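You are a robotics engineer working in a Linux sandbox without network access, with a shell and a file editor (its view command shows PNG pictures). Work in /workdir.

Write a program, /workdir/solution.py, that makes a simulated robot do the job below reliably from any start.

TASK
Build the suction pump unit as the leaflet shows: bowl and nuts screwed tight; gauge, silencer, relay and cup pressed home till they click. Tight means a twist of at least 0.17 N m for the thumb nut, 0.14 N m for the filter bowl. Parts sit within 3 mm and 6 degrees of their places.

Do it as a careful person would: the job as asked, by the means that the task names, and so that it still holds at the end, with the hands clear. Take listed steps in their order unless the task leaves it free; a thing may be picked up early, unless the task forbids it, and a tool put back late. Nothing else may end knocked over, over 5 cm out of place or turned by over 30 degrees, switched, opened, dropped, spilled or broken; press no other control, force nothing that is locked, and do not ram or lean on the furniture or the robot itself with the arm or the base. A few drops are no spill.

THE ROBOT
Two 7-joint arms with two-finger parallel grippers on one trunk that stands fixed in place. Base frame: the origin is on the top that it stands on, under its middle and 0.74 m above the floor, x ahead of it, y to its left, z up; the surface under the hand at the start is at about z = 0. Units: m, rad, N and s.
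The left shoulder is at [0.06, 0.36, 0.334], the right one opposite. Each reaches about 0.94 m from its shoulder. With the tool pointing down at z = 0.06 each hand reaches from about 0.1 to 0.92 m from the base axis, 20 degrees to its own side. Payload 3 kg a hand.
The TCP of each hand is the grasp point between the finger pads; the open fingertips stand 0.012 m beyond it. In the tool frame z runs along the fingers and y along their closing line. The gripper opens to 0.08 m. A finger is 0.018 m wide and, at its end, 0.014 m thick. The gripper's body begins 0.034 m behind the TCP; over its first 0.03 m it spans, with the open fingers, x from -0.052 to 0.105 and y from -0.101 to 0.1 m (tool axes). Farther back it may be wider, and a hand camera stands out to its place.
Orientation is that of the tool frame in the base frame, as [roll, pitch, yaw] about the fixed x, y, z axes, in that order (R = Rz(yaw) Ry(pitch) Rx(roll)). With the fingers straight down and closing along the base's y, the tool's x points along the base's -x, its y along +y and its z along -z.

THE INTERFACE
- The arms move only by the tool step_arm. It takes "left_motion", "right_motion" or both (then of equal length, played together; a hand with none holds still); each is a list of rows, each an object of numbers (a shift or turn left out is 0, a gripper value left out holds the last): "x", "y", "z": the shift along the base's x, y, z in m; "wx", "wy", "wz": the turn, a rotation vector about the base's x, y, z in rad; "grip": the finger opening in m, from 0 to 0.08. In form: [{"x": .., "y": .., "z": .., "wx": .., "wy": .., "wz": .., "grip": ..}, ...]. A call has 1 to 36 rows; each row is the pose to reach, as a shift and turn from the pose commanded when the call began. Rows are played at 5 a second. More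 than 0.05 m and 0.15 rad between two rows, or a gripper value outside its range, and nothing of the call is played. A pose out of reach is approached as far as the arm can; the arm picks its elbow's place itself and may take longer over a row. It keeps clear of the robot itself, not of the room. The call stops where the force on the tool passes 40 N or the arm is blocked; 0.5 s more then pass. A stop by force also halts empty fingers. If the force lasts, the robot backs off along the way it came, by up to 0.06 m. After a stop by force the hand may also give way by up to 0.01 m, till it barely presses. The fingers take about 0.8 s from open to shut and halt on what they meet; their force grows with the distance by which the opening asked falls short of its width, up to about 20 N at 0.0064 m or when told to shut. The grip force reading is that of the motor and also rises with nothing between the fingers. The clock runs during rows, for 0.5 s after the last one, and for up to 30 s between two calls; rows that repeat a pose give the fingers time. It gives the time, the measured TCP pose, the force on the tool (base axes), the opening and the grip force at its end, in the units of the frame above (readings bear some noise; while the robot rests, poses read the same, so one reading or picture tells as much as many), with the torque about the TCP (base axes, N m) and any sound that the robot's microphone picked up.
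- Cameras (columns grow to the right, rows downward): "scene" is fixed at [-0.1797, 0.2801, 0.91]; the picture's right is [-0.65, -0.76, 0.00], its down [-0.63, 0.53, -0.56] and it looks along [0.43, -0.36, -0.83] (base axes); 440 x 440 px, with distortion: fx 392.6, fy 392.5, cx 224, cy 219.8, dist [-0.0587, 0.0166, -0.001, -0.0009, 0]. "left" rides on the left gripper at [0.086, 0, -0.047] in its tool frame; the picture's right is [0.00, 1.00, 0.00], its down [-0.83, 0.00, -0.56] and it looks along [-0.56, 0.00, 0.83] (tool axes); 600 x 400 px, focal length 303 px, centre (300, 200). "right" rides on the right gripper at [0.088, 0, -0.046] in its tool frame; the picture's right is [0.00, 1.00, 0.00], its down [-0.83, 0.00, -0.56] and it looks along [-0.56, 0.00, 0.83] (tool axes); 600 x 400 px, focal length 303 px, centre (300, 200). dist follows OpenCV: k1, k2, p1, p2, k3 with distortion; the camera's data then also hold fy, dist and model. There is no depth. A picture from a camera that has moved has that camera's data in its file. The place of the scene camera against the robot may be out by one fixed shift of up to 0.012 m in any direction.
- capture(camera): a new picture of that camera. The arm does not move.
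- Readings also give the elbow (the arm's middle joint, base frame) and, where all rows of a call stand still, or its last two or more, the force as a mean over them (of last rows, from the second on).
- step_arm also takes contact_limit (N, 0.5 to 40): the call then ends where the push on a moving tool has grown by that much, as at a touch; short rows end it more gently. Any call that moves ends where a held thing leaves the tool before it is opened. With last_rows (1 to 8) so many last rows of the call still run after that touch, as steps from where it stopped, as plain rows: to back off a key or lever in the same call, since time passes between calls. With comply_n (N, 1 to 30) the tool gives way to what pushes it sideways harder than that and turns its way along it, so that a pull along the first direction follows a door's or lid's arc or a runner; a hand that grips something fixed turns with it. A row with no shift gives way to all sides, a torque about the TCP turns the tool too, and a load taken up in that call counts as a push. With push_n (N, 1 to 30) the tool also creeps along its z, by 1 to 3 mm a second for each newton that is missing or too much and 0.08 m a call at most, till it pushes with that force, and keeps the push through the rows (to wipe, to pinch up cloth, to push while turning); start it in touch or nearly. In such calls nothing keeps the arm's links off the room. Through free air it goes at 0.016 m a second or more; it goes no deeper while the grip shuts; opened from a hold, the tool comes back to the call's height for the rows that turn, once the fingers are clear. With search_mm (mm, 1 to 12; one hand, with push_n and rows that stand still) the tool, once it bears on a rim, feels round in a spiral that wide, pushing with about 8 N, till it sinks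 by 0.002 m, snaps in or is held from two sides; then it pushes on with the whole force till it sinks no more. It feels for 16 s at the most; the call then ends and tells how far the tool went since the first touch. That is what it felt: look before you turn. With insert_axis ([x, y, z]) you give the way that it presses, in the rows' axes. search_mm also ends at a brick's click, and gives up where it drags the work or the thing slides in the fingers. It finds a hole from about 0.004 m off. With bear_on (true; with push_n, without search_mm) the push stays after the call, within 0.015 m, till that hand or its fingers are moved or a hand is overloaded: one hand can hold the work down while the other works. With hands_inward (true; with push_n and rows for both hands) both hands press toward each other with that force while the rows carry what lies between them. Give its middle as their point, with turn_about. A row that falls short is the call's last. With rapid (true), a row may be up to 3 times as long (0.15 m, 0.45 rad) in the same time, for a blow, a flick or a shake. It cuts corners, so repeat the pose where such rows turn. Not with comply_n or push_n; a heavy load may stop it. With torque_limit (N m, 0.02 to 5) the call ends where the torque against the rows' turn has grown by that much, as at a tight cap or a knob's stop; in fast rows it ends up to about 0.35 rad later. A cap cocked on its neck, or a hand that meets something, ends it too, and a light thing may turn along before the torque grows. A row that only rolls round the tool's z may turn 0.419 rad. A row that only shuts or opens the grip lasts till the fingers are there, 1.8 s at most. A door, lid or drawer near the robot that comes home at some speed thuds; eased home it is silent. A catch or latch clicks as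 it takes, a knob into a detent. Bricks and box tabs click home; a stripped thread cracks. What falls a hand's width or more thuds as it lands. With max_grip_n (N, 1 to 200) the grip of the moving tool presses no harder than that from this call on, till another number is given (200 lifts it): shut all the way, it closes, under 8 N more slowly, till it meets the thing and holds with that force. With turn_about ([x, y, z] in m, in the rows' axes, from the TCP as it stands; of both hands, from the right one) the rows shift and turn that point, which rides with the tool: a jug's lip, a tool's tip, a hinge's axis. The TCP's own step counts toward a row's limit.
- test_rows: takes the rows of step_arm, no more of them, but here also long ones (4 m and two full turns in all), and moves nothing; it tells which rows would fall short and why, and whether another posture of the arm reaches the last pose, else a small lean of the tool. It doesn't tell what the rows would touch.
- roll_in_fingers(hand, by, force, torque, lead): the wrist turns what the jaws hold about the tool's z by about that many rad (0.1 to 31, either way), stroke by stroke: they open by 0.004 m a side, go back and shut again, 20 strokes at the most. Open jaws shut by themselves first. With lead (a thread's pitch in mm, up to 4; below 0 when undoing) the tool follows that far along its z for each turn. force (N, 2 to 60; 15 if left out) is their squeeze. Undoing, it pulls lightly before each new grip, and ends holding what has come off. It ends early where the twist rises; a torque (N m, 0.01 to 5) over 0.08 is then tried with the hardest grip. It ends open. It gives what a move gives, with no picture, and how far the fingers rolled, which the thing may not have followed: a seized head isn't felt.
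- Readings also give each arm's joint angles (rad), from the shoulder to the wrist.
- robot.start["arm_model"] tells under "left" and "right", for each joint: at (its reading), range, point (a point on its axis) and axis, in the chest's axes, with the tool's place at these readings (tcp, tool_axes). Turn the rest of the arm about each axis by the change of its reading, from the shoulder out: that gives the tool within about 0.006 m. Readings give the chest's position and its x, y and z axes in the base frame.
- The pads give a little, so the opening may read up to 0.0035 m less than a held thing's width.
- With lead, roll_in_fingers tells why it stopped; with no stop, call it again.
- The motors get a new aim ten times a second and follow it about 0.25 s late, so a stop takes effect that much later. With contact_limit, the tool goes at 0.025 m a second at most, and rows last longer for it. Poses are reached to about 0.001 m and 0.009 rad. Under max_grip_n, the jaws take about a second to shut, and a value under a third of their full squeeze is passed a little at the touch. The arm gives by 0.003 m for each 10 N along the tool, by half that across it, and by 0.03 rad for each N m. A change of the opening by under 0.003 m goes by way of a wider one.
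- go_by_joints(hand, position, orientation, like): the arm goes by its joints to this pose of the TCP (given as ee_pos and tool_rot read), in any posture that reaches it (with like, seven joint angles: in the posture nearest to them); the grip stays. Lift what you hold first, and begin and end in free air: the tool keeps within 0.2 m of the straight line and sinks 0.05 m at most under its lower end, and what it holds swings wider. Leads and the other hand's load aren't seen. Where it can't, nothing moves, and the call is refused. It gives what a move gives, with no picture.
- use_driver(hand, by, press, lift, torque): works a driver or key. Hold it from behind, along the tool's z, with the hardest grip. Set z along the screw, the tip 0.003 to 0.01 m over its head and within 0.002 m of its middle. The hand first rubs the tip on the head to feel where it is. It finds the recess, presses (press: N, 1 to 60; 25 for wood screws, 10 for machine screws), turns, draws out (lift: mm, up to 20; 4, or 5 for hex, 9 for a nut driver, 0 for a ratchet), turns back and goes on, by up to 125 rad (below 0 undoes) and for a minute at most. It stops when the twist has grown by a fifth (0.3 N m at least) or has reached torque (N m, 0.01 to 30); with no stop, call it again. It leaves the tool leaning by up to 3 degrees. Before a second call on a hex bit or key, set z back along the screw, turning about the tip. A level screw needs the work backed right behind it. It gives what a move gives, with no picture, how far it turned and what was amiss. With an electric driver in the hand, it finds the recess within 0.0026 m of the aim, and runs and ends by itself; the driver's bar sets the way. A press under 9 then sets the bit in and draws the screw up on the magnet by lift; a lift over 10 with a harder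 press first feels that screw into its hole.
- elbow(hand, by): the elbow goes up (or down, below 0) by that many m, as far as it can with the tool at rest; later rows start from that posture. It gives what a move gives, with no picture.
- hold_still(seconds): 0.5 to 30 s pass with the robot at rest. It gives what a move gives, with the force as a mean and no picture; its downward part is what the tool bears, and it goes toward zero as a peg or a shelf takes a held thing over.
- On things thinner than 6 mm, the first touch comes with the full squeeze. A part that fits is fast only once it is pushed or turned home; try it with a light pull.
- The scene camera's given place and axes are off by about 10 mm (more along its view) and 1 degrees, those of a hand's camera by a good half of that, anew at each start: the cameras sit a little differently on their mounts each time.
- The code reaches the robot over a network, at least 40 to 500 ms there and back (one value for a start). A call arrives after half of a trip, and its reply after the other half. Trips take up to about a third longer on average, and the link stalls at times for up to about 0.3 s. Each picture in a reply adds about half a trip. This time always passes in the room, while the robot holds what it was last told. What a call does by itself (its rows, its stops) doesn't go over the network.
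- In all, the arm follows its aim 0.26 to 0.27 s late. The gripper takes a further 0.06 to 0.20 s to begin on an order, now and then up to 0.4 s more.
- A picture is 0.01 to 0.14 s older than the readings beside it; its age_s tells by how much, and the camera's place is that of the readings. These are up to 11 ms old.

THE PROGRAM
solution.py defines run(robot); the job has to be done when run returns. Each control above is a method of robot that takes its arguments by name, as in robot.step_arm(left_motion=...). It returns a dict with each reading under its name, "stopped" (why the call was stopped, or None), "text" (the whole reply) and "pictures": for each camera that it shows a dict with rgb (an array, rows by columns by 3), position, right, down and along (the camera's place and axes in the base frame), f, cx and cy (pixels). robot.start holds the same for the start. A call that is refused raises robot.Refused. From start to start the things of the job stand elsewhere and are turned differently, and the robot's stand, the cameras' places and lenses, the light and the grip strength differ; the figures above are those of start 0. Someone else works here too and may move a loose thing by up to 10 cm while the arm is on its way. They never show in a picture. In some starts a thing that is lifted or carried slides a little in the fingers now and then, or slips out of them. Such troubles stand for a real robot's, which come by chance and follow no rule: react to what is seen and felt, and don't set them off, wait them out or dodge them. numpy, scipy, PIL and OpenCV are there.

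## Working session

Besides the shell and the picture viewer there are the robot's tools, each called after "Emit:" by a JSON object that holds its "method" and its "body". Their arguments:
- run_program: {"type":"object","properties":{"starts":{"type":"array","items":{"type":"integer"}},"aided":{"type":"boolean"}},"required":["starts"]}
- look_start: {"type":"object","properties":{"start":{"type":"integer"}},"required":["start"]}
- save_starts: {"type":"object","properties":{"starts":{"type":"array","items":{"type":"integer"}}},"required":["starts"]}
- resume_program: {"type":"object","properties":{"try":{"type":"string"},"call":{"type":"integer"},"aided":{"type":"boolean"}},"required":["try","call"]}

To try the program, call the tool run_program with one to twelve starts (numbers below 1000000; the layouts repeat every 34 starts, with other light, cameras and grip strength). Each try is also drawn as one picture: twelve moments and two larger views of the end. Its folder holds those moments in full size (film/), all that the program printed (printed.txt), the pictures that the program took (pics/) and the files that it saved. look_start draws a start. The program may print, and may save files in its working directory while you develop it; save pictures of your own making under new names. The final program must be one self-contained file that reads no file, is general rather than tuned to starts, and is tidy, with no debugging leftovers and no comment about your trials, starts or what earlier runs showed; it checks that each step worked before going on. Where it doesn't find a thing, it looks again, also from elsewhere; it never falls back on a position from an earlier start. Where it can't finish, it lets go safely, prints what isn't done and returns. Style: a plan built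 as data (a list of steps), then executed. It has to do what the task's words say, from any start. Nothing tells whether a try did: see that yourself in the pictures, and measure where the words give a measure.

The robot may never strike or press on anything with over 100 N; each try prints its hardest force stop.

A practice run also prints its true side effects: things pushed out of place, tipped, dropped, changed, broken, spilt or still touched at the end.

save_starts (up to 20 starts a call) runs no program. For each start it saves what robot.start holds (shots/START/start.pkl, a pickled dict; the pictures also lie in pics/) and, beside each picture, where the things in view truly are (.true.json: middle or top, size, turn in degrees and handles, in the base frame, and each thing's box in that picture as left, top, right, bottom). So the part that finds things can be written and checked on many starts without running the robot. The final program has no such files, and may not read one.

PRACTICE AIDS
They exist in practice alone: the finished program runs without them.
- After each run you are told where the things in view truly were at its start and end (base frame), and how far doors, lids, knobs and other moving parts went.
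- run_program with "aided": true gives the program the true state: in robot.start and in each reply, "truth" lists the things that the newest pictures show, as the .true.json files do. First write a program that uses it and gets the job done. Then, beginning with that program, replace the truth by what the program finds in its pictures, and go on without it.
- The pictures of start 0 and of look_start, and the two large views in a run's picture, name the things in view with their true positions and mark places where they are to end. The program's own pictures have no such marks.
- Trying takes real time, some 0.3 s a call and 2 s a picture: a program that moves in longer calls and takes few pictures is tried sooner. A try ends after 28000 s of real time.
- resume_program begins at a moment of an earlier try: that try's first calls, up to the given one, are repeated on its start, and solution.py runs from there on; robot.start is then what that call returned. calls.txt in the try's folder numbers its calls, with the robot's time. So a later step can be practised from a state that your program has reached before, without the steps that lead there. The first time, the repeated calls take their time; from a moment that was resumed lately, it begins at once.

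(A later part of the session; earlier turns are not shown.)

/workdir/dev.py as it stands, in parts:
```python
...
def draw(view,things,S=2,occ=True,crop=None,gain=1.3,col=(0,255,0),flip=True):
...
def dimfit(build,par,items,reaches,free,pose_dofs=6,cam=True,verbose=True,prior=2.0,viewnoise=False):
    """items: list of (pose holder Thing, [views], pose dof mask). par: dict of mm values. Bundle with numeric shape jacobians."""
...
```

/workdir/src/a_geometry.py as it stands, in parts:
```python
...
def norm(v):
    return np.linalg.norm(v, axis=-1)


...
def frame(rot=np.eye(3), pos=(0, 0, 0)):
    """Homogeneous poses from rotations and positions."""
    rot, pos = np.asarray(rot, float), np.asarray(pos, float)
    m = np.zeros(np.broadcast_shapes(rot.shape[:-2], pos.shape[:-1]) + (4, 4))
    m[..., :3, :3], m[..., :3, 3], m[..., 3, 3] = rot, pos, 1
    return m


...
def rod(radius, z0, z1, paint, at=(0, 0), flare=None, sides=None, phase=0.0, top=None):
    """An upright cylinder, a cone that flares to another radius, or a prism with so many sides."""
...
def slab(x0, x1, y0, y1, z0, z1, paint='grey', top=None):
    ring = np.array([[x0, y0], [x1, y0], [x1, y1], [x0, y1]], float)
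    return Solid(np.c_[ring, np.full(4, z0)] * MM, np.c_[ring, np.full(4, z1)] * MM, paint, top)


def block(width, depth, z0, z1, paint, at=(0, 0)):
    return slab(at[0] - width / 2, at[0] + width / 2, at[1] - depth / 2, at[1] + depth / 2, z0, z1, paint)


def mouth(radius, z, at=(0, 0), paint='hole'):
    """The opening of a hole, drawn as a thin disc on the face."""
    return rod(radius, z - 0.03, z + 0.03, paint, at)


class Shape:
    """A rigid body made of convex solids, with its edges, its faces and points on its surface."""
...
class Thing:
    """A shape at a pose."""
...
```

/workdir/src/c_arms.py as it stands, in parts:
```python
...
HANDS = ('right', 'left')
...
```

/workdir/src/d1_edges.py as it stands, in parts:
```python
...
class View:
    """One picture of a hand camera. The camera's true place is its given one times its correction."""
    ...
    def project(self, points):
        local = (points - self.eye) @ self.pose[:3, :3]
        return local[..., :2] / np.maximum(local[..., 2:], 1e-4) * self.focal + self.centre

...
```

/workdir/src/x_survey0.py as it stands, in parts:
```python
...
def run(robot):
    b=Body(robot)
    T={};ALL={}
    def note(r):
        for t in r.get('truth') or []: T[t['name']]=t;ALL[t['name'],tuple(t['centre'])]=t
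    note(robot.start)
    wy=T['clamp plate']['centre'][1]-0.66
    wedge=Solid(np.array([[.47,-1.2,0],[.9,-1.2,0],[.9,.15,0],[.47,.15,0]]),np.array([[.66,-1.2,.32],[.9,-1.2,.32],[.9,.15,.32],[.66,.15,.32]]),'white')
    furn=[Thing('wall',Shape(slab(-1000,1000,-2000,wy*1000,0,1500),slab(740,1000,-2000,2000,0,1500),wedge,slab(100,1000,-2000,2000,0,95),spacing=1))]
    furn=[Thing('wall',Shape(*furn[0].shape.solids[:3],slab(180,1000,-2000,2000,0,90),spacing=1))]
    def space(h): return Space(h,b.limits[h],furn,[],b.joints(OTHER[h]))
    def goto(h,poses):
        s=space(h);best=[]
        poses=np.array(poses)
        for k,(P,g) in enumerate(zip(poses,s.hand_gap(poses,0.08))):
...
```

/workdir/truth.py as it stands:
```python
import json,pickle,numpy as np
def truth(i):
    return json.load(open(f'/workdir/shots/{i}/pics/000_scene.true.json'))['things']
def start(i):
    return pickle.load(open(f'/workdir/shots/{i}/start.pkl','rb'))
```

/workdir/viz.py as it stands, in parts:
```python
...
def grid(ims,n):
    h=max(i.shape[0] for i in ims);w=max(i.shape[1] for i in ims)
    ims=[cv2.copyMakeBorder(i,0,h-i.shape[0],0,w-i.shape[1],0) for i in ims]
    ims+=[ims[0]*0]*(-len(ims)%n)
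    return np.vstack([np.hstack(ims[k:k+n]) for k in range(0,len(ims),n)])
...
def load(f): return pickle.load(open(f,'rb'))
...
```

```bash
cd /workdir && cat > t2.py <<'E'
from dev import *
C,T=load('c0.pkl')
V=[View(load(f'runs/005_start0/ch_{i:02d}.pkl')['pic'],'right',C) for i in range(12)]
def im(v,S=1.6): return cv2.resize(cv2.convertScaleAbs(v.rgb[::-1,::-1,::-1],alpha=1.5),None,fx=S,fy=S,interpolation=cv2.INTER_CUBIC)
cv2.imwrite('pics/a.png',grid([im(V[i]) for i in (1,2,3,5)],2))
cv2.imwrite('pics/b.png',grid([im(V[i]) for i in (6,7,8,11)],2))
E
python3 t2.py
```

```text
(no output)
```

View /workdir/pics/a.png

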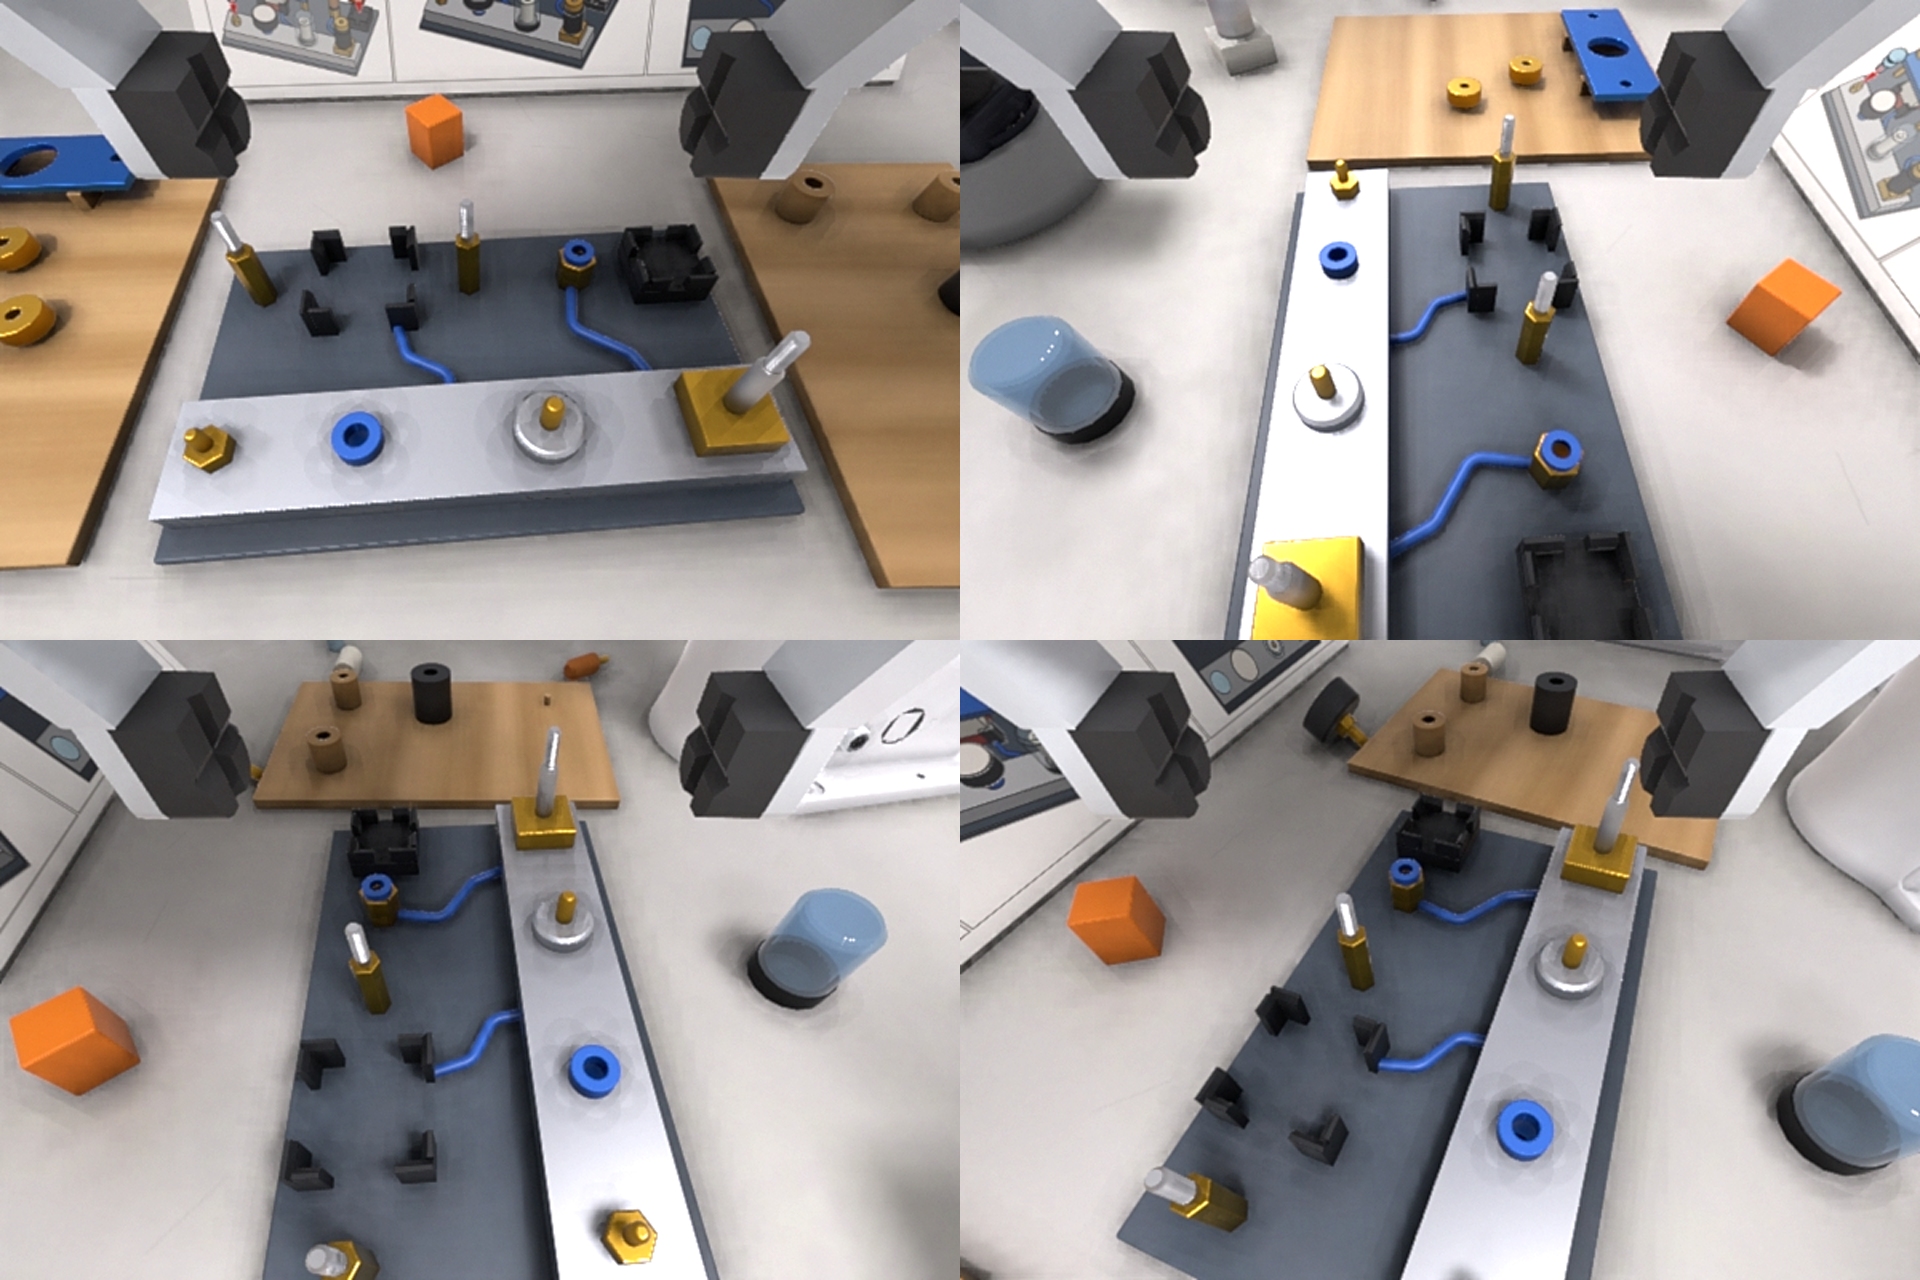

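View /workdir/pics/b.png

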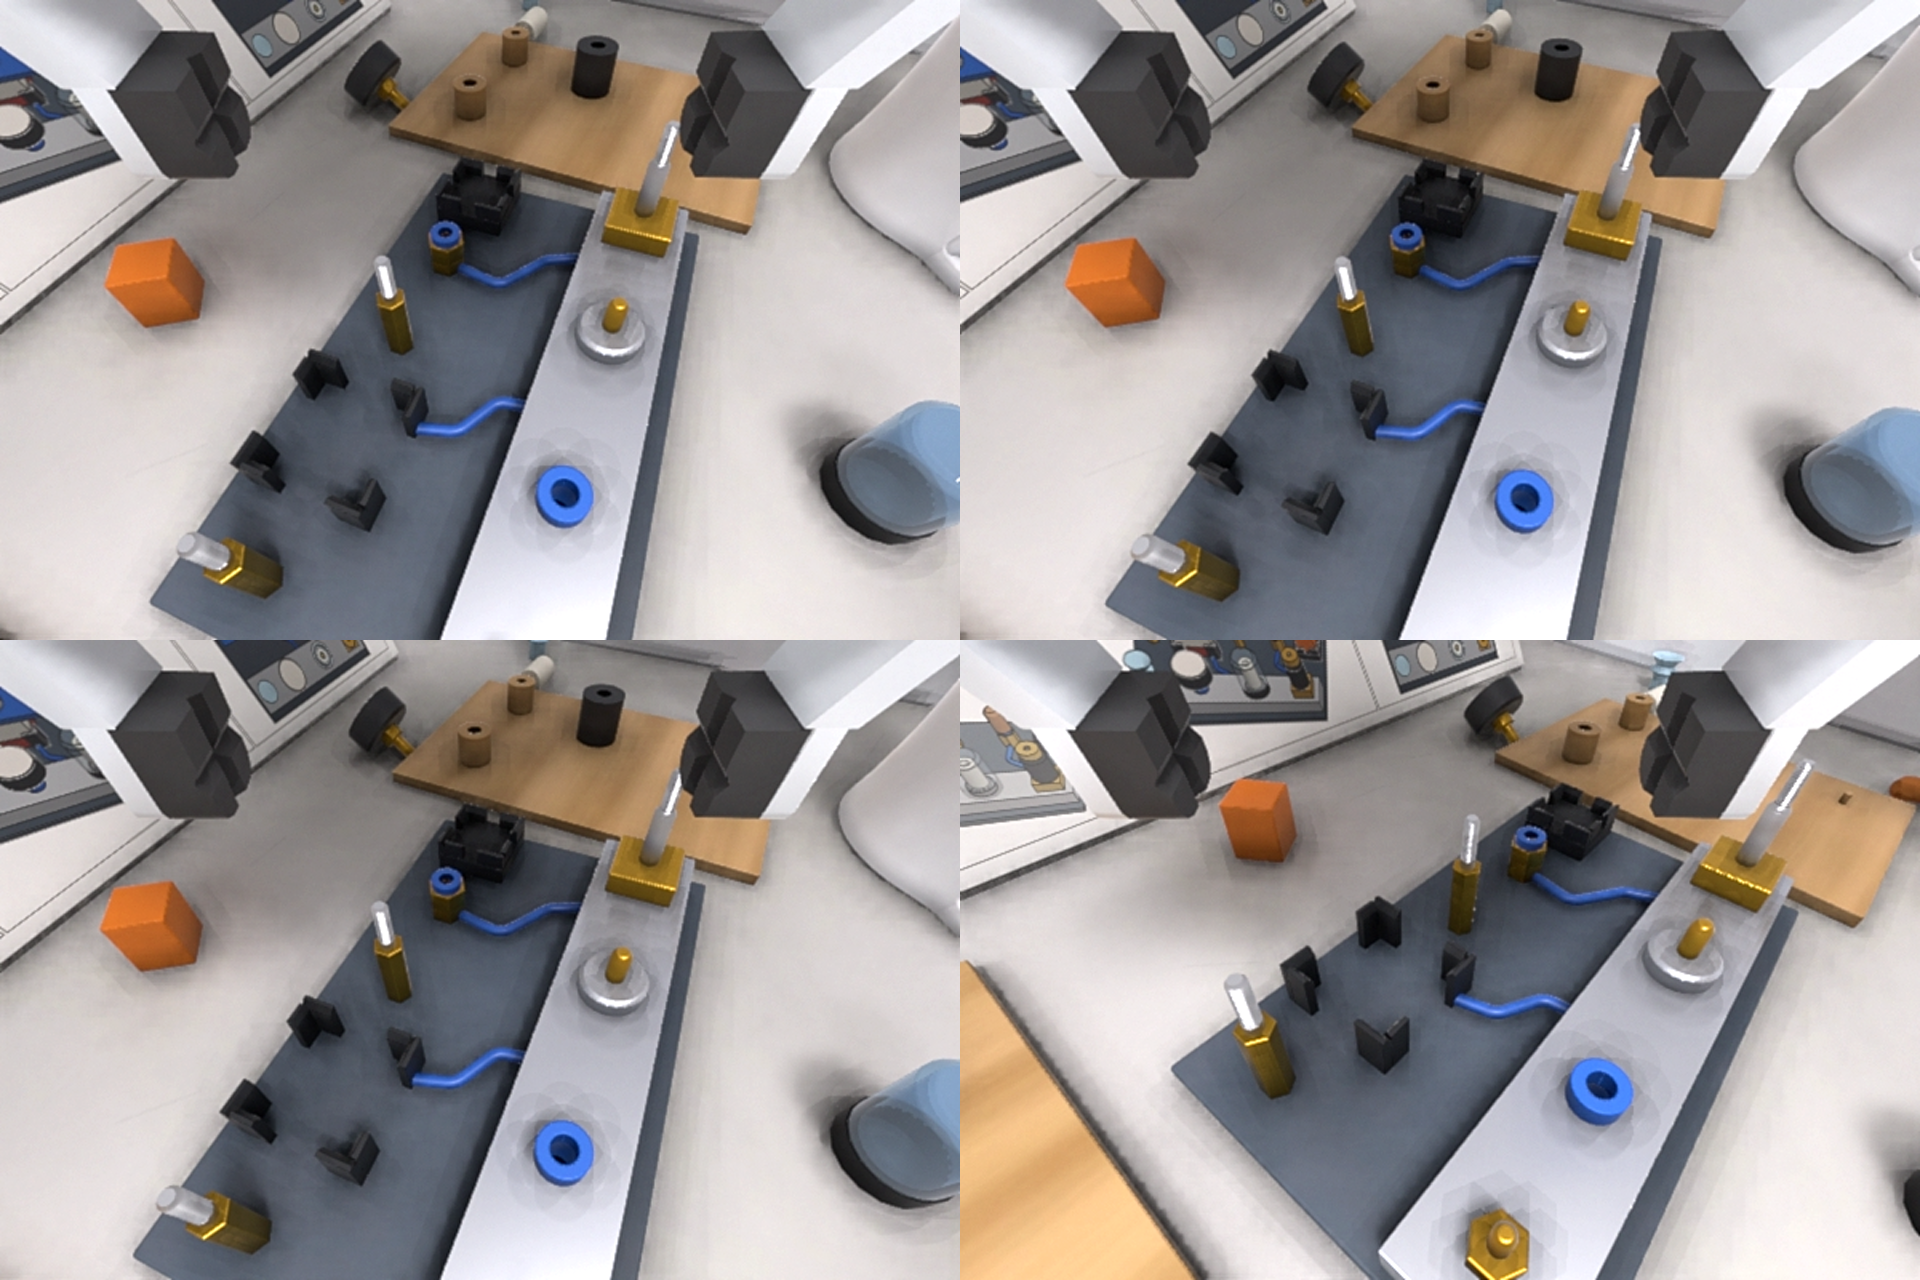

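```bash
cd /workdir && cat > t2.py <<'E'
from dev import *
C,T=load('c0.pkl')
V=[View(load(f'runs/005_start0/ch_{i:02d}.pkl')['pic'],'right',C) for i in (0,1,2,3,4,5,9,10,11)]
def corners(cx,cy,inner,thick,length,z0,z1,paint):
    out=[]
    for sx,sy in product((-1,1),(-1,1)):
        a,b,c=inner,inner+thick,inner+thick-length
        out.append(slab(*sorted((cx+sx*a,cx+sx*b)),*sorted((cy+sy*c,cy+sy*b)),z0,z1,paint))
        out.append(slab(*sorted((cx+sx*c,cx+sx*b)),*sorted((cy+sy*a,cy+sy*b)),z0,z1,paint))
    return out
def build(p):
    g=type('g',(),p);B=g.bz;M=g.mz
    s=[block(240,150,0,B,'slate'),slab(-g.mx,g.mx,g.my0,g.my1,B,M,'steel'),
    rod(g.gr,M,g.gz,'blue',(g.gx,g.gy)),mouth(g.gh,g.gz,(g.gx,g.gy)),
    rod(g.fr,M,g.fz,'steel',(g.fx,g.fy)),rod(g.pr,g.fz,g.pz,'brass',(g.fx,g.fy)),
    block(g.vw,g.vw2,M,g.vz,'brass',(g.vx,g.vy)),rod(g.vr,g.vz,g.vz2,'steel',(g.vx,g.vy)),rod(g.vr2,g.vz2,g.vz3,'steel',(g.vx,g.vy)),
    rod(g.cr,M,g.cz,'brass',(g.cx,g.cy),sides=6,phase=g.cph/10),rod(g.cr2,g.cz,g.cz2,'brass',(g.cx,g.cy)),
    rod(g.sr,B,g.sz,'brass',(g.sx,g.sy),sides=6,phase=g.sph/10),rod(g.sr2,g.sz,g.sz2,'blue',(g.sx,g.sy)),mouth(g.sh,g.sz2,(g.sx,g.sy))]
    for at in ((g.ax,g.ay),(g.bx,g.by)):
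        s+=[rod(g.ar,B,g.az,'brass',at,sides=6,phase=g.aph/10),rod(g.ar2,g.az,g.az2,'steel',at)]
    s+=corners(g.nx,g.ny,g.ni,g.nt,g.nl,B,g.nz,'dark')
    s+=[block(2*(g.ri+g.rt),2*(g.ri+g.rt),B,g.rz0,'dark',(g.rx,g.ry))]+corners(g.rx,g.ry,g.ri,g.rt,g.rl,g.rz0,g.rz,'dark')
    return s
par=dict(bz=8,mz=26,mx=116,my0=-64,my1=-20,gr=8,gz=32,gx=-45,gy=-42,gh=4,fr=12,fz=32,fx=25,fy=-42,pr=3,pz=47,vw=30,vw2=30,vz=36,vx=93,vy=-42,vr=4.5,vz2=66,vr2=3,vz3=82,
cr=7,cz=32,cx=-99,cy=-42,cph=5.2,cr2=2.5,cz2=42,sr=8,sz=26,sx=52,sy=42,sph=5.2,sr2=6,sz2=31,sh=3,ax=-100,ay=42,bx=0,by=42,ar=5,az=46,aph=5.2,ar2=3,az2=63,nx=-50,ny=42,ni=21,nt=3,nl=13,nz=24,rx=97,ry=42,ri=14,rt=4,rl=13,rz0=14,rz=22)
ch=Thing('c',Shape(*build(par),spacing=1),T)
dimfit(build,par,[(ch,V,np.array([1,1,0,0,0,1]))],[3,3,2],[])
dimfit(build,par,[(ch,V,np.array([1,1,0,0,0,1]))],[4,3,3,3,2,2,2,1.5,1.5],list(par))
print(C['right'],ch.pose)
pickle.dump((C,ch.pose,par),open('c1.pkl','wb'))
cv2.imwrite('pics/a.png',grid([draw(V[i],[ch],S=3,gain=1.6)[200:,300:1600] for i in (1,8)],1))
E
time python3 t2.py
```

```text
rms 0.65 {}
rms 0.39 {'bz': 8.54, 'mz': 25.34, 'mx': 115.86, 'my0': -64.25, 'my1': -20.03, 'gr': 8.9, 'gz': 33.22, 'gx': -45.08, 'gy': -42.22, 'gh': 4.49, 'fr': 12.82, 'fz': 32.47, 'fx': 24.28, 'fy': -42.16, 'pr': 3.37, 'pz': 48.24, 'vw': 29.68, 'vw2': 29.52, 'vz': 36.54, 'vx': 92.41, 'vy': -42.2, 'vr': 4.36, 'vz2': 65.69, 'vr2': 2.86, 'vz3': 81.3, 'cr': 8.04, 'cz': 33.14, 'cx': -98.29, 'cy': -42.15, 'cph': 5.22, 'cr2': 2.94, 'cz2': 42.1, 'sr': 8.99, 'sz': 27.26, 'sx': 52.41, 'sy': 42.04, 'sph': 5.18, 'sr2': 7.04, 'sz2': 31.56, 'sh': 3.25, 'ax': -100.23, 'ay': 42.23, 'bx': 0.27, 'by': 42.23, 'ar': 5.83, 'az': 45.87, 'aph': 5.31, 'ar2': 2.93, 'az2': 63.24, 'nx': -49.9, 'ny': 42.36, 'ni': 21.33, 'nt': 3.66,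 'nl': 12.71, 'nz': 27.11, 'rx': 97.74, 'ry': 41.96, 'ri': 14.72, 'rt': 2.92, 'rl': 13.37, 'rz0': 9.51, 'rz': 24.2}
[[ 1.     0.     0.001 -0.003]
 [-0.     1.     0.014  0.009]
 [-0.001 -0.014  1.     0.009]
 [ 0.     0.     0.     1.   ]] [[ 0.069  0.998  0.     0.262]
 [-0.998  0.069  0.    -0.125]
 [ 0.     0.     1.     0.   ]
 [ 0.     0.     0.     1.   ]]
real	1m23.609s
user	2m23.363s
sys	0m0.384s
```

View /workdir/pics/a.png

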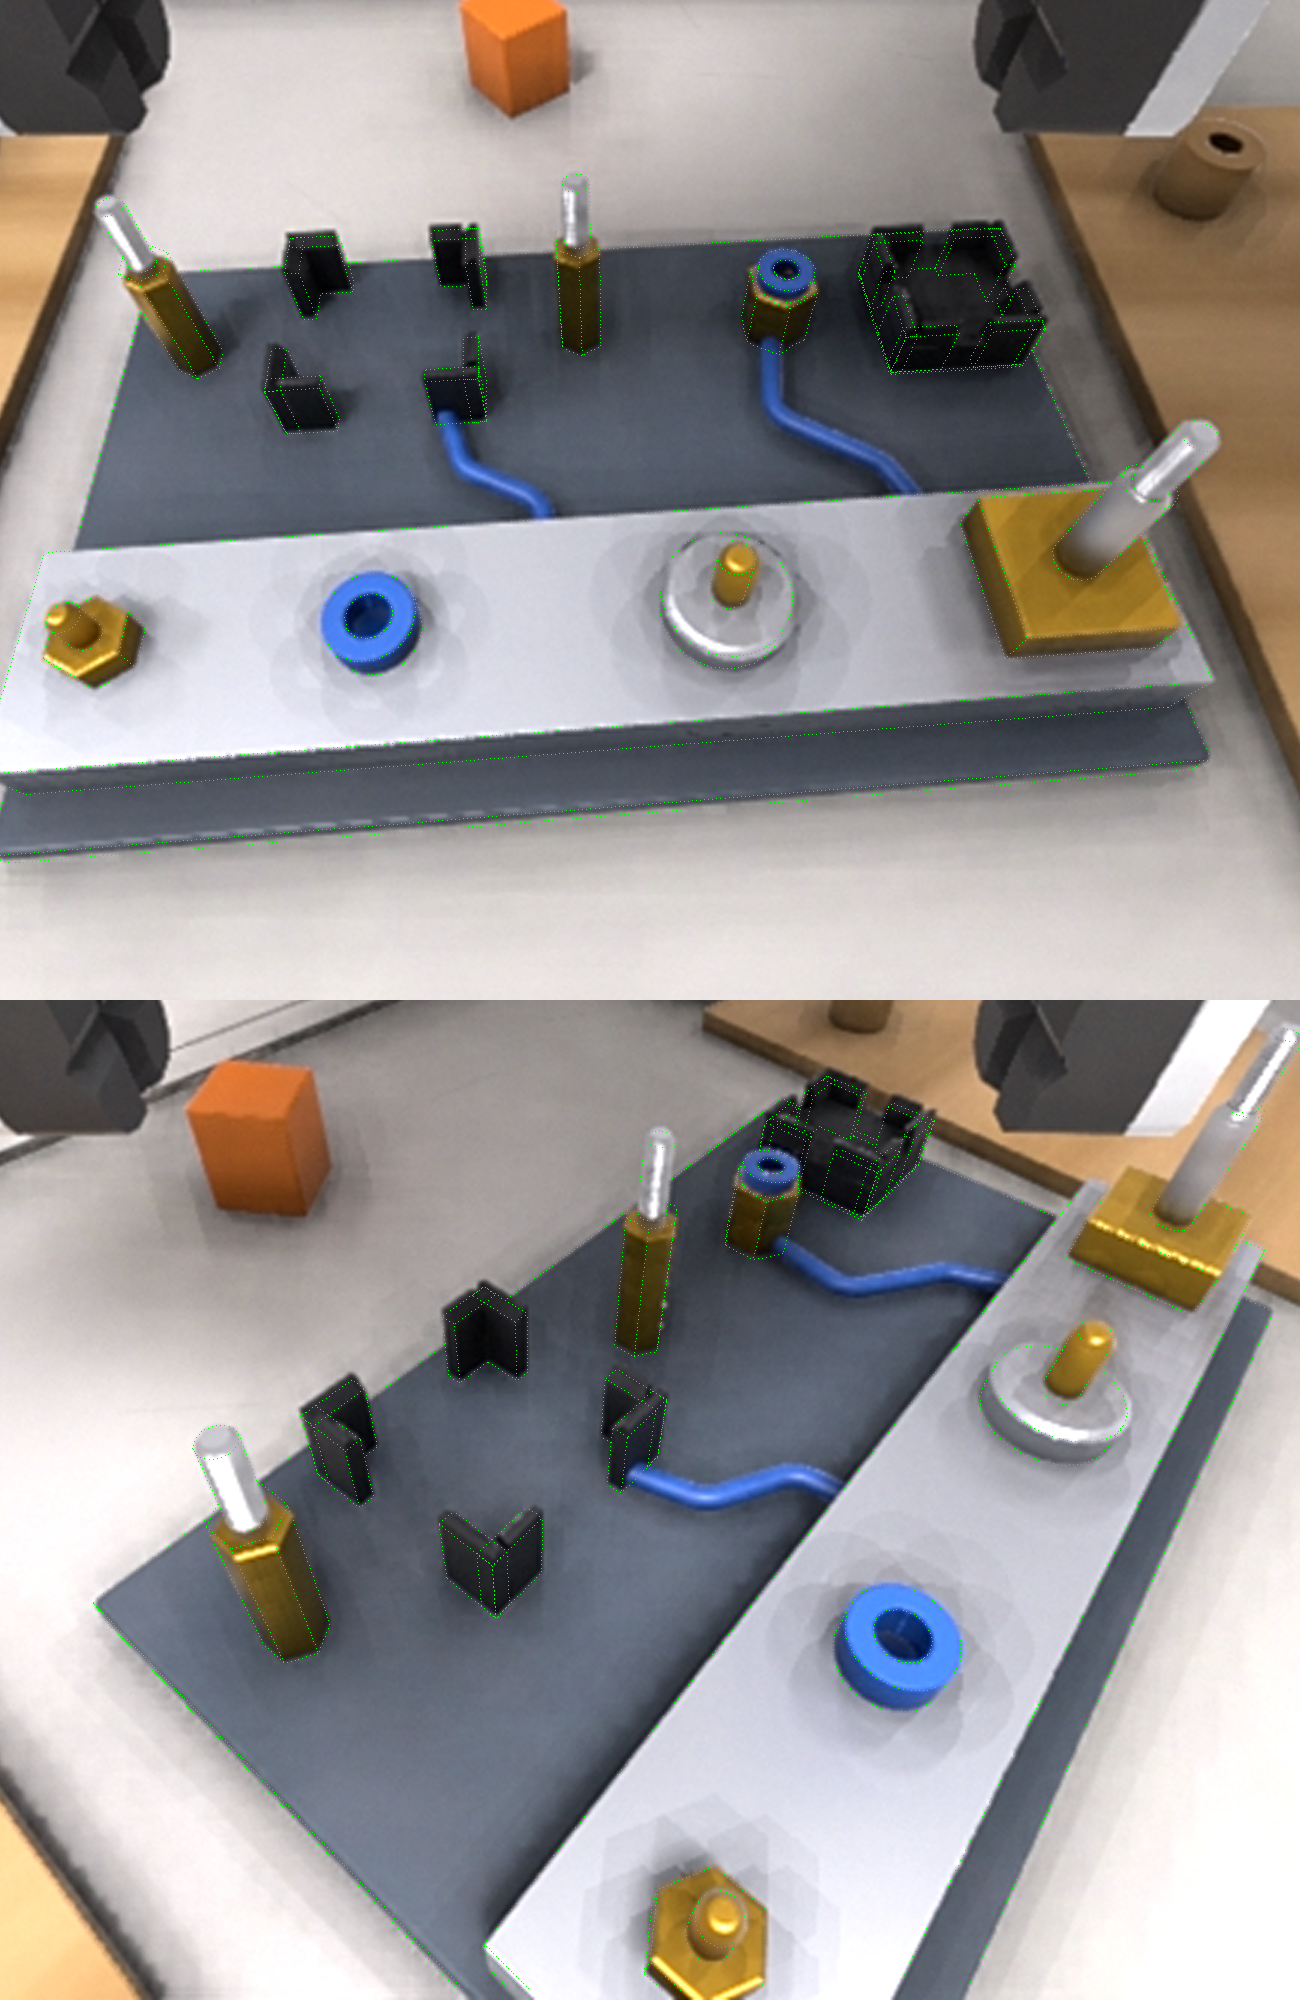

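```bash
cd /workdir && cat >> dev.py <<'E'
def crop(view,X,r,S=4,gain=1.4):
    return draw(view,[],S=S,crop=(np.array(X,float),r*S),gain=gain)
E
sed -i '1i import os\nos.environ["OMP_NUM_THREADS"]=os.environ["OPENBLAS_NUM_THREADS"]="1"' dev.py
cat > t3.py <<'E'
from dev import *
C,T,_=load('c1.pkl')
tr={t['name']:t for t in TR.truth(0)}
ims=[]
for f in sorted(glob.glob('runs/006_start0/p_*.pkl'))+['runs/005_start0/p_bronze_silencer.pkl','runs/005_start0/p_rubber_pad.pkl']:
    d=load(f);n=os.path.basename(f)[2:-4].rstrip('012').replace('_',' ')
    h=min(HANDS,key=lambda h:norm(np.array(d['state'][h+'_ee_pos'])-d['pic']['position']))
    v=View(d['pic'],h,C)
    X=min([t['centre'] for t in TR.truth(0) if t['name']==n],key=lambda c:norm(v.project(np.array(c))-[300,200]))
    r=int((0.07 if n=='clamp plate' else 0.038)*303/norm(v.eye-X))
    print(f,h,norm(v.eye-X).round(3))
    ims.append(cv2.resize(crop(v,X,r),(320,320),interpolation=cv2.INTER_AREA))
cv2.imwrite('pics/a.png',grid(ims,6))
E
python3 t3.py
```

```text
runs/006_start0/p_clamp_plate0.pkl left 0.15
runs/006_start0/p_clamp_plate1.pkl left 0.15
runs/006_start0/p_clamp_plate2.pkl left 0.15
runs/006_start0/p_filter_bowl0.pkl right 0.14
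runs/006_start0/p_filter_bowl1.pkl right 0.141
runs/006_start0/p_filter_element0.pkl right 0.141
runs/006_start0/p_filter_element1.pkl right 0.141
runs/006_start0/p_relay0.pkl right 0.14
runs/006_start0/p_relay1.pkl right 0.14
runs/006_start0/p_suction_cup0.pkl right 0.147
runs/006_start0/p_suction_cup1.pkl right 0.185
runs/006_start0/p_thumb_nut0.pkl left 0.15
runs/006_start0/p_thumb_nut1.pkl left 0.151
runs/006_start0/p_vacuum_gauge0.pkl right 0.141
runs/006_start0/p_vacuum_gauge1.pkl right 0.14
runs/006_start0/p_vacuum_gauge2.pkl right 0.14
runs/006_start0/p_vacuum_pump0.pkl left 0.151
runs/006_start0/p_valve_coil0.pkl right 0.141
runs/006_start0/p_valve_coil1.pkl right 0.141
runs/005_start0/p_bronze_silencer.pkl right 0.5
runs/005_start0/p_rubber_pad.pkl left 0.399
```

View /workdir/pics/a.png

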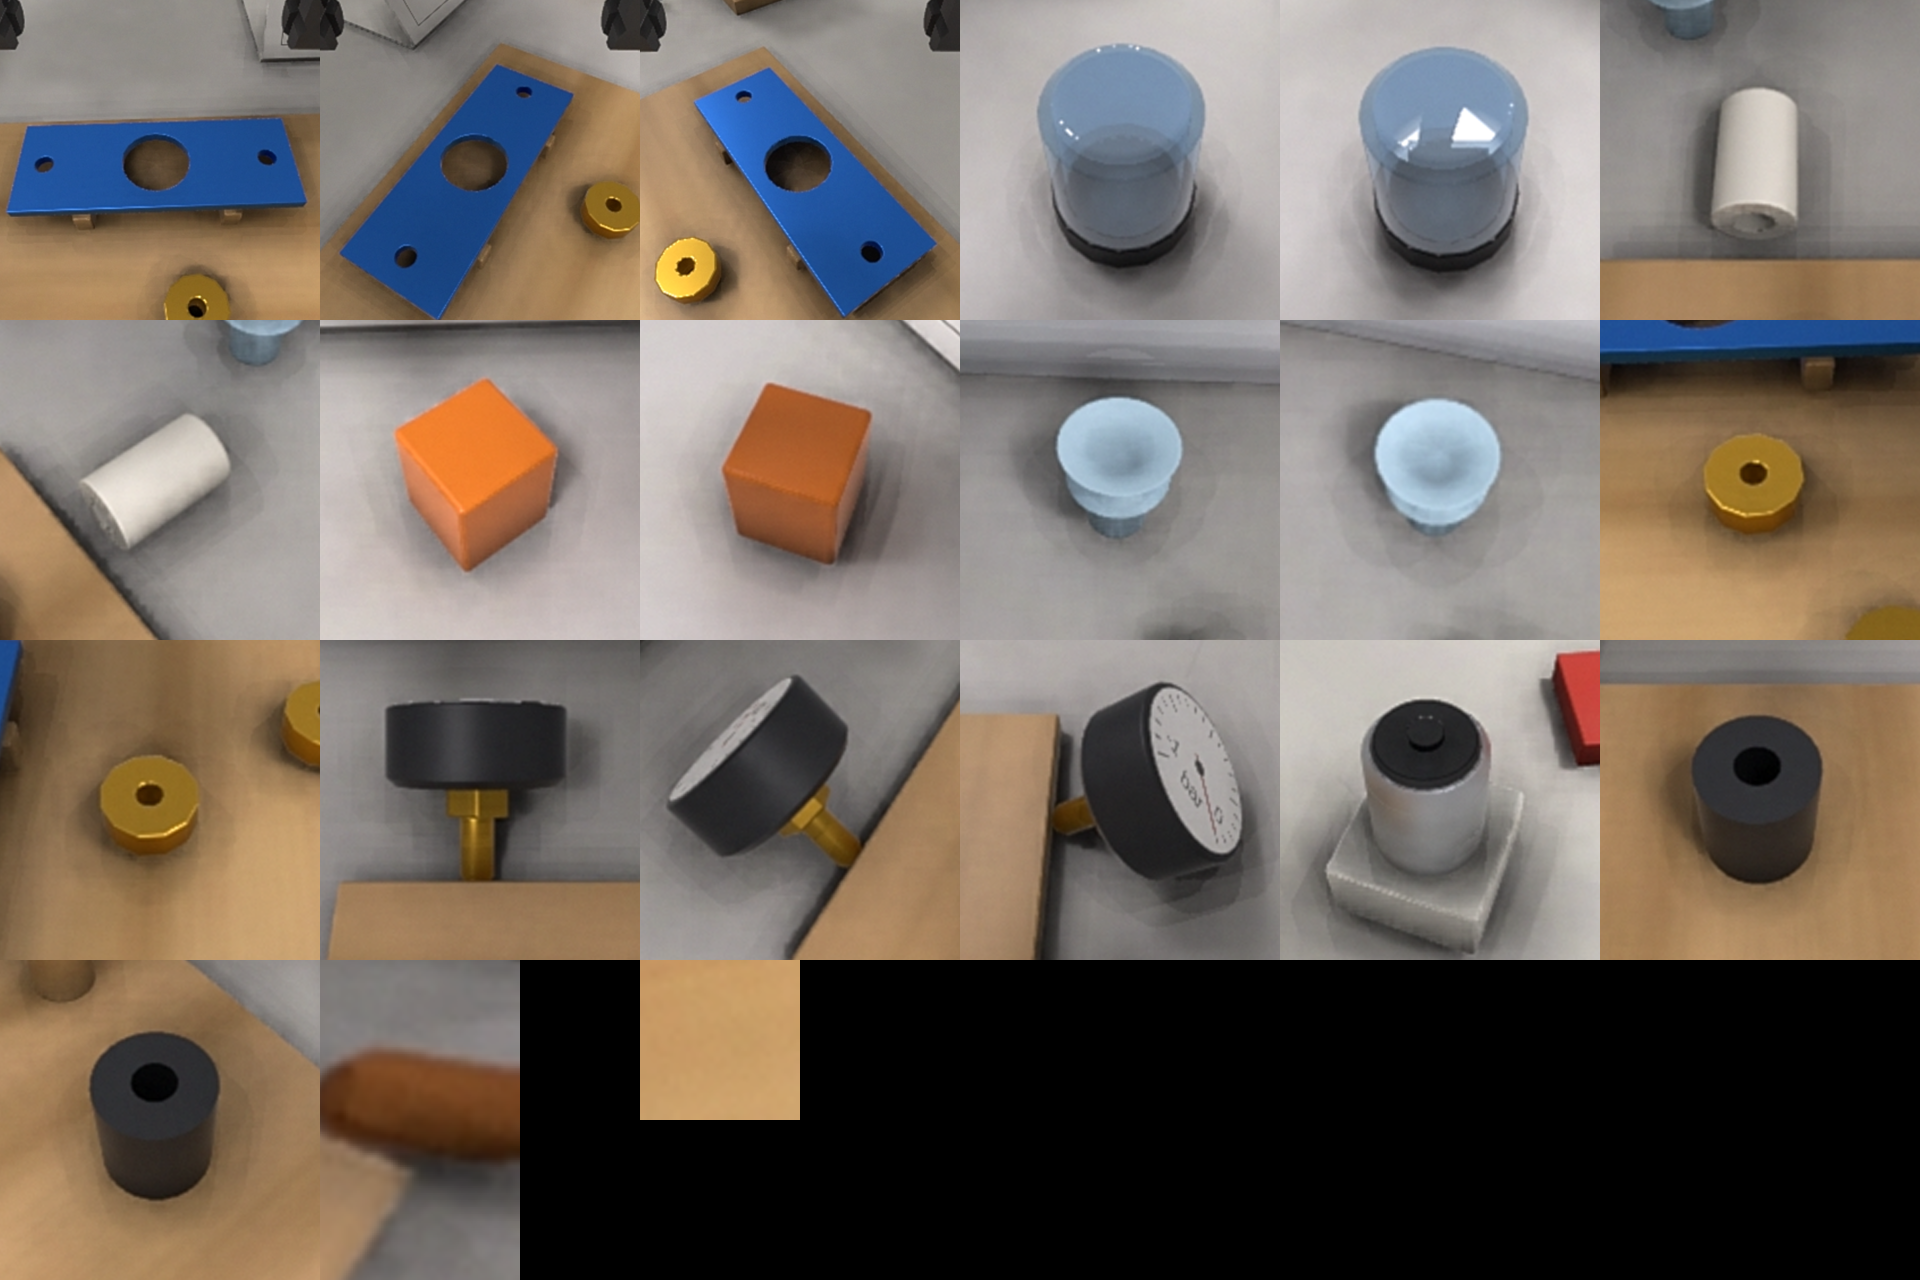

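```bash
cd /workdir && python3 -c "
from truth import *
for i in range(34):
    T=truth(i);s=''
    ch=[t for t in T if t['name']=='pump chassis'][0]
    n=0
    for t in T:
        if 'size' not in t or t['size'][0]>.13 or any(k in t['name'] for k in('plug','buzz','beacon','button')): continue
        n+=1;c=t['centre'];nm=t['name'].split()[-1]
        if t['tilt']>3: s+=f' {nm}:{t[\"tilt\"]}'
        if min(np.hypot(c[0]-.06,abs(c[1])-.36)-.15,np.hypot(c[0],c[1])-.16)<0 or c[0]>.45: s+=f' [{nm} {c[0]:.2f},{c[1]:.2f}]'
    print(i,n,ch['centre'][:2],ch['yaw'],s)
"
```

```text
0 13 [0.261, -0.126] -86.0  [pad 0.02,0.15] element:90 gauge:54 silencer:90 [silencer 0.17,-0.45]
1 12 [0.275, -0.19] 8.0  pump:13 [element 0.46,-0.29] [nut 0.47,-0.20] [nut 0.12,-0.02] gauge:91 silencer:90
2 13 [0.318, -0.122] -89.0  [element 0.46,-0.20] [coil 0.12,-0.25]
3 13 [0.314, -0.363] -94.0  [pump 0.10,-0.22] [element 0.52,-0.66] nut:42 [nut 0.10,-0.06] [silencer 0.47,-0.33]
4 13 [0.309, -0.115] -97.0  [pad 0.14,0.02] [pump 0.12,0.24] [element 0.46,-0.02] [nut 0.47,0.04] [bowl 0.46,-0.09] silencer:90
5 12 [0.243, -0.174] -91.0  pad:14 [coil 0.49,-0.45] [nut 0.12,0.00] bowl:90
6 12 [0.31, -0.17] -90.0  gauge:39 [silencer 0.17,-0.27]
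7 12 [0.301, -0.262] -95.0  [pad 0.45,-0.21] [pump 0.13,0.08] [gauge 0.46,-0.45] silencer:90
8 13 [0.302, -0.265] -93.0  pad:10 [pad 0.11,0.08] pump:10 [pump 0.11,0.01] coil:90
9 13 [0.306, -0.165] -87.0  [element 0.46,-0.50] [nut 0.48,-0.07] [nut 0.54,0.14] [bowl 0.47,-0.34] [silencer 0.17,-0.44] [relay 0.47,-0.23]
10 13 [0.31, -0.17] -90.0  pad:15 [coil 0.18,-0.40] [nut 0.55,0.18] [bowl 0.47,-0.52] silencer:90 [cup 0.49,-0.36]
11 12 [0.299, -0.18] 175.0  [coil 0.16,-0.43] [nut 0.10,-0.01] nut:48 gauge:91 [gauge 0.50,-0.31] silencer:90
12 13 [0.263, -0.229] -91.0  pad:16 [nut 0.00,-0.09] [bowl 0.11,-0.11]
13 12 [0.31, -0.17] -90.0  [pad 0.11,0.05] [pump 0.48,-0.12] [cup 0.19,-0.34]
14 12 [0.31, -0.27] -90.0  pad:16 [pad 0.46,0.09] [element 0.51,-0.49] nut:90 [gauge 0.19,-0.44] silencer:90 [relay 0.19,-0.30] cup:84 [cup 0.49,-0.52]
15 12 [0.31, -0.57] -90.0  [relay 0.46,-0.59]
16 13 [0.299, -0.171] -86.0  pad:16 [cup 0.54,-0.42]
17 13 [0.31, -0.17] -90.0  [element 0.46,-0.28] [coil 0.46,-0.17] [nut 0.46,0.17] [silencer 0.47,-0.41]
18 13 [0.276, -0.177] -86.0  [pump 0.13,0.09] [element 0.48,-0.37] [nut 0.46,-0.07] gauge:92 [gauge 0.20,-0.39] [silencer 0.49,-0.49] [relay 0.11,-0.10]
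19 13 [0.26, -0.22] -90.0  [pump 0.01,-0.10] silencer:90 [relay 0.13,-0.09]
20 11 [0.276, -0.122] -92.0  [nut 0.11,-0.01]
21 13 [0.31, -0.47] -90.0  pump:9 nut:55 [nut 0.19,-0.41] [gauge 0.45,-0.42] silencer:90
22 13 [0.272, -0.227] -93.0  bowl:90 [bowl 0.46,-0.55] [silencer 0.18,-0.42] [relay 0.08,-0.10]
23 12 [0.31, -0.37] -90.0  [element 0.46,-0.41] [coil 0.47,-0.36] [gauge 0.20,-0.40] [silencer 0.47,-0.31] [cup 0.48,-0.71]
24 12 [0.336, -0.172] -88.0  pad:19 [pad 0.46,0.18] [pump 0.08,-0.07] element:90 [element 0.20,-0.40] [coil 0.47,-0.12] [silencer 0.16,-0.41]
25 12 [0.322, -0.482] -88.0  [nut 0.47,-0.10] [nut 0.07,-0.23] [gauge 0.19,-0.43] silencer:90 [relay 0.45,-0.40]
26 13 [0.262, -0.337] 166.0  [pad 0.14,-0.08] [element 0.06,-0.49] [coil 0.47,-0.43] [nut 0.08,-0.12] [nut 0.46,-0.02] [silencer 0.46,-0.56] [relay 0.46,-0.31]
27 13 [0.303, -0.167] -95.0  [relay 0.13,-0.02]
28 11 [0.307, -0.259] -90.0  [element 0.46,-0.35] [coil 0.17,-0.29] [nut 0.11,-0.04] relay:90
29 13 [0.325, -0.161] -85.0  [nut 0.14,0.25] [nut 0.46,-0.23] [gauge 0.17,-0.28] silencer:90 relay:20 [relay 0.46,0.18] [cup 0.52,-0.52]
30 10 [0.252, -0.169] -150.0  pad:12 [pump 0.45,-0.18] [element 0.49,-0.28] bowl:90 relay:19 [relay 0.49,0.16]
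31 13 [0.31, -0.17] -90.0  pump:10 [coil 0.46,-0.07] nut:50 gauge:54 [gauge 0.19,-0.34]
32 13 [0.31, -0.17] -90.0  [coil 0.18,-0.28] [nut 0.11,0.05] [silencer 0.45,-0.22] relay:18
33 13 [0.341, -0.177] -94.0  [pad 0.11,-0.06] [bowl 0.10,-0.23] [gauge 0.46,-0.45] silencer:90
```

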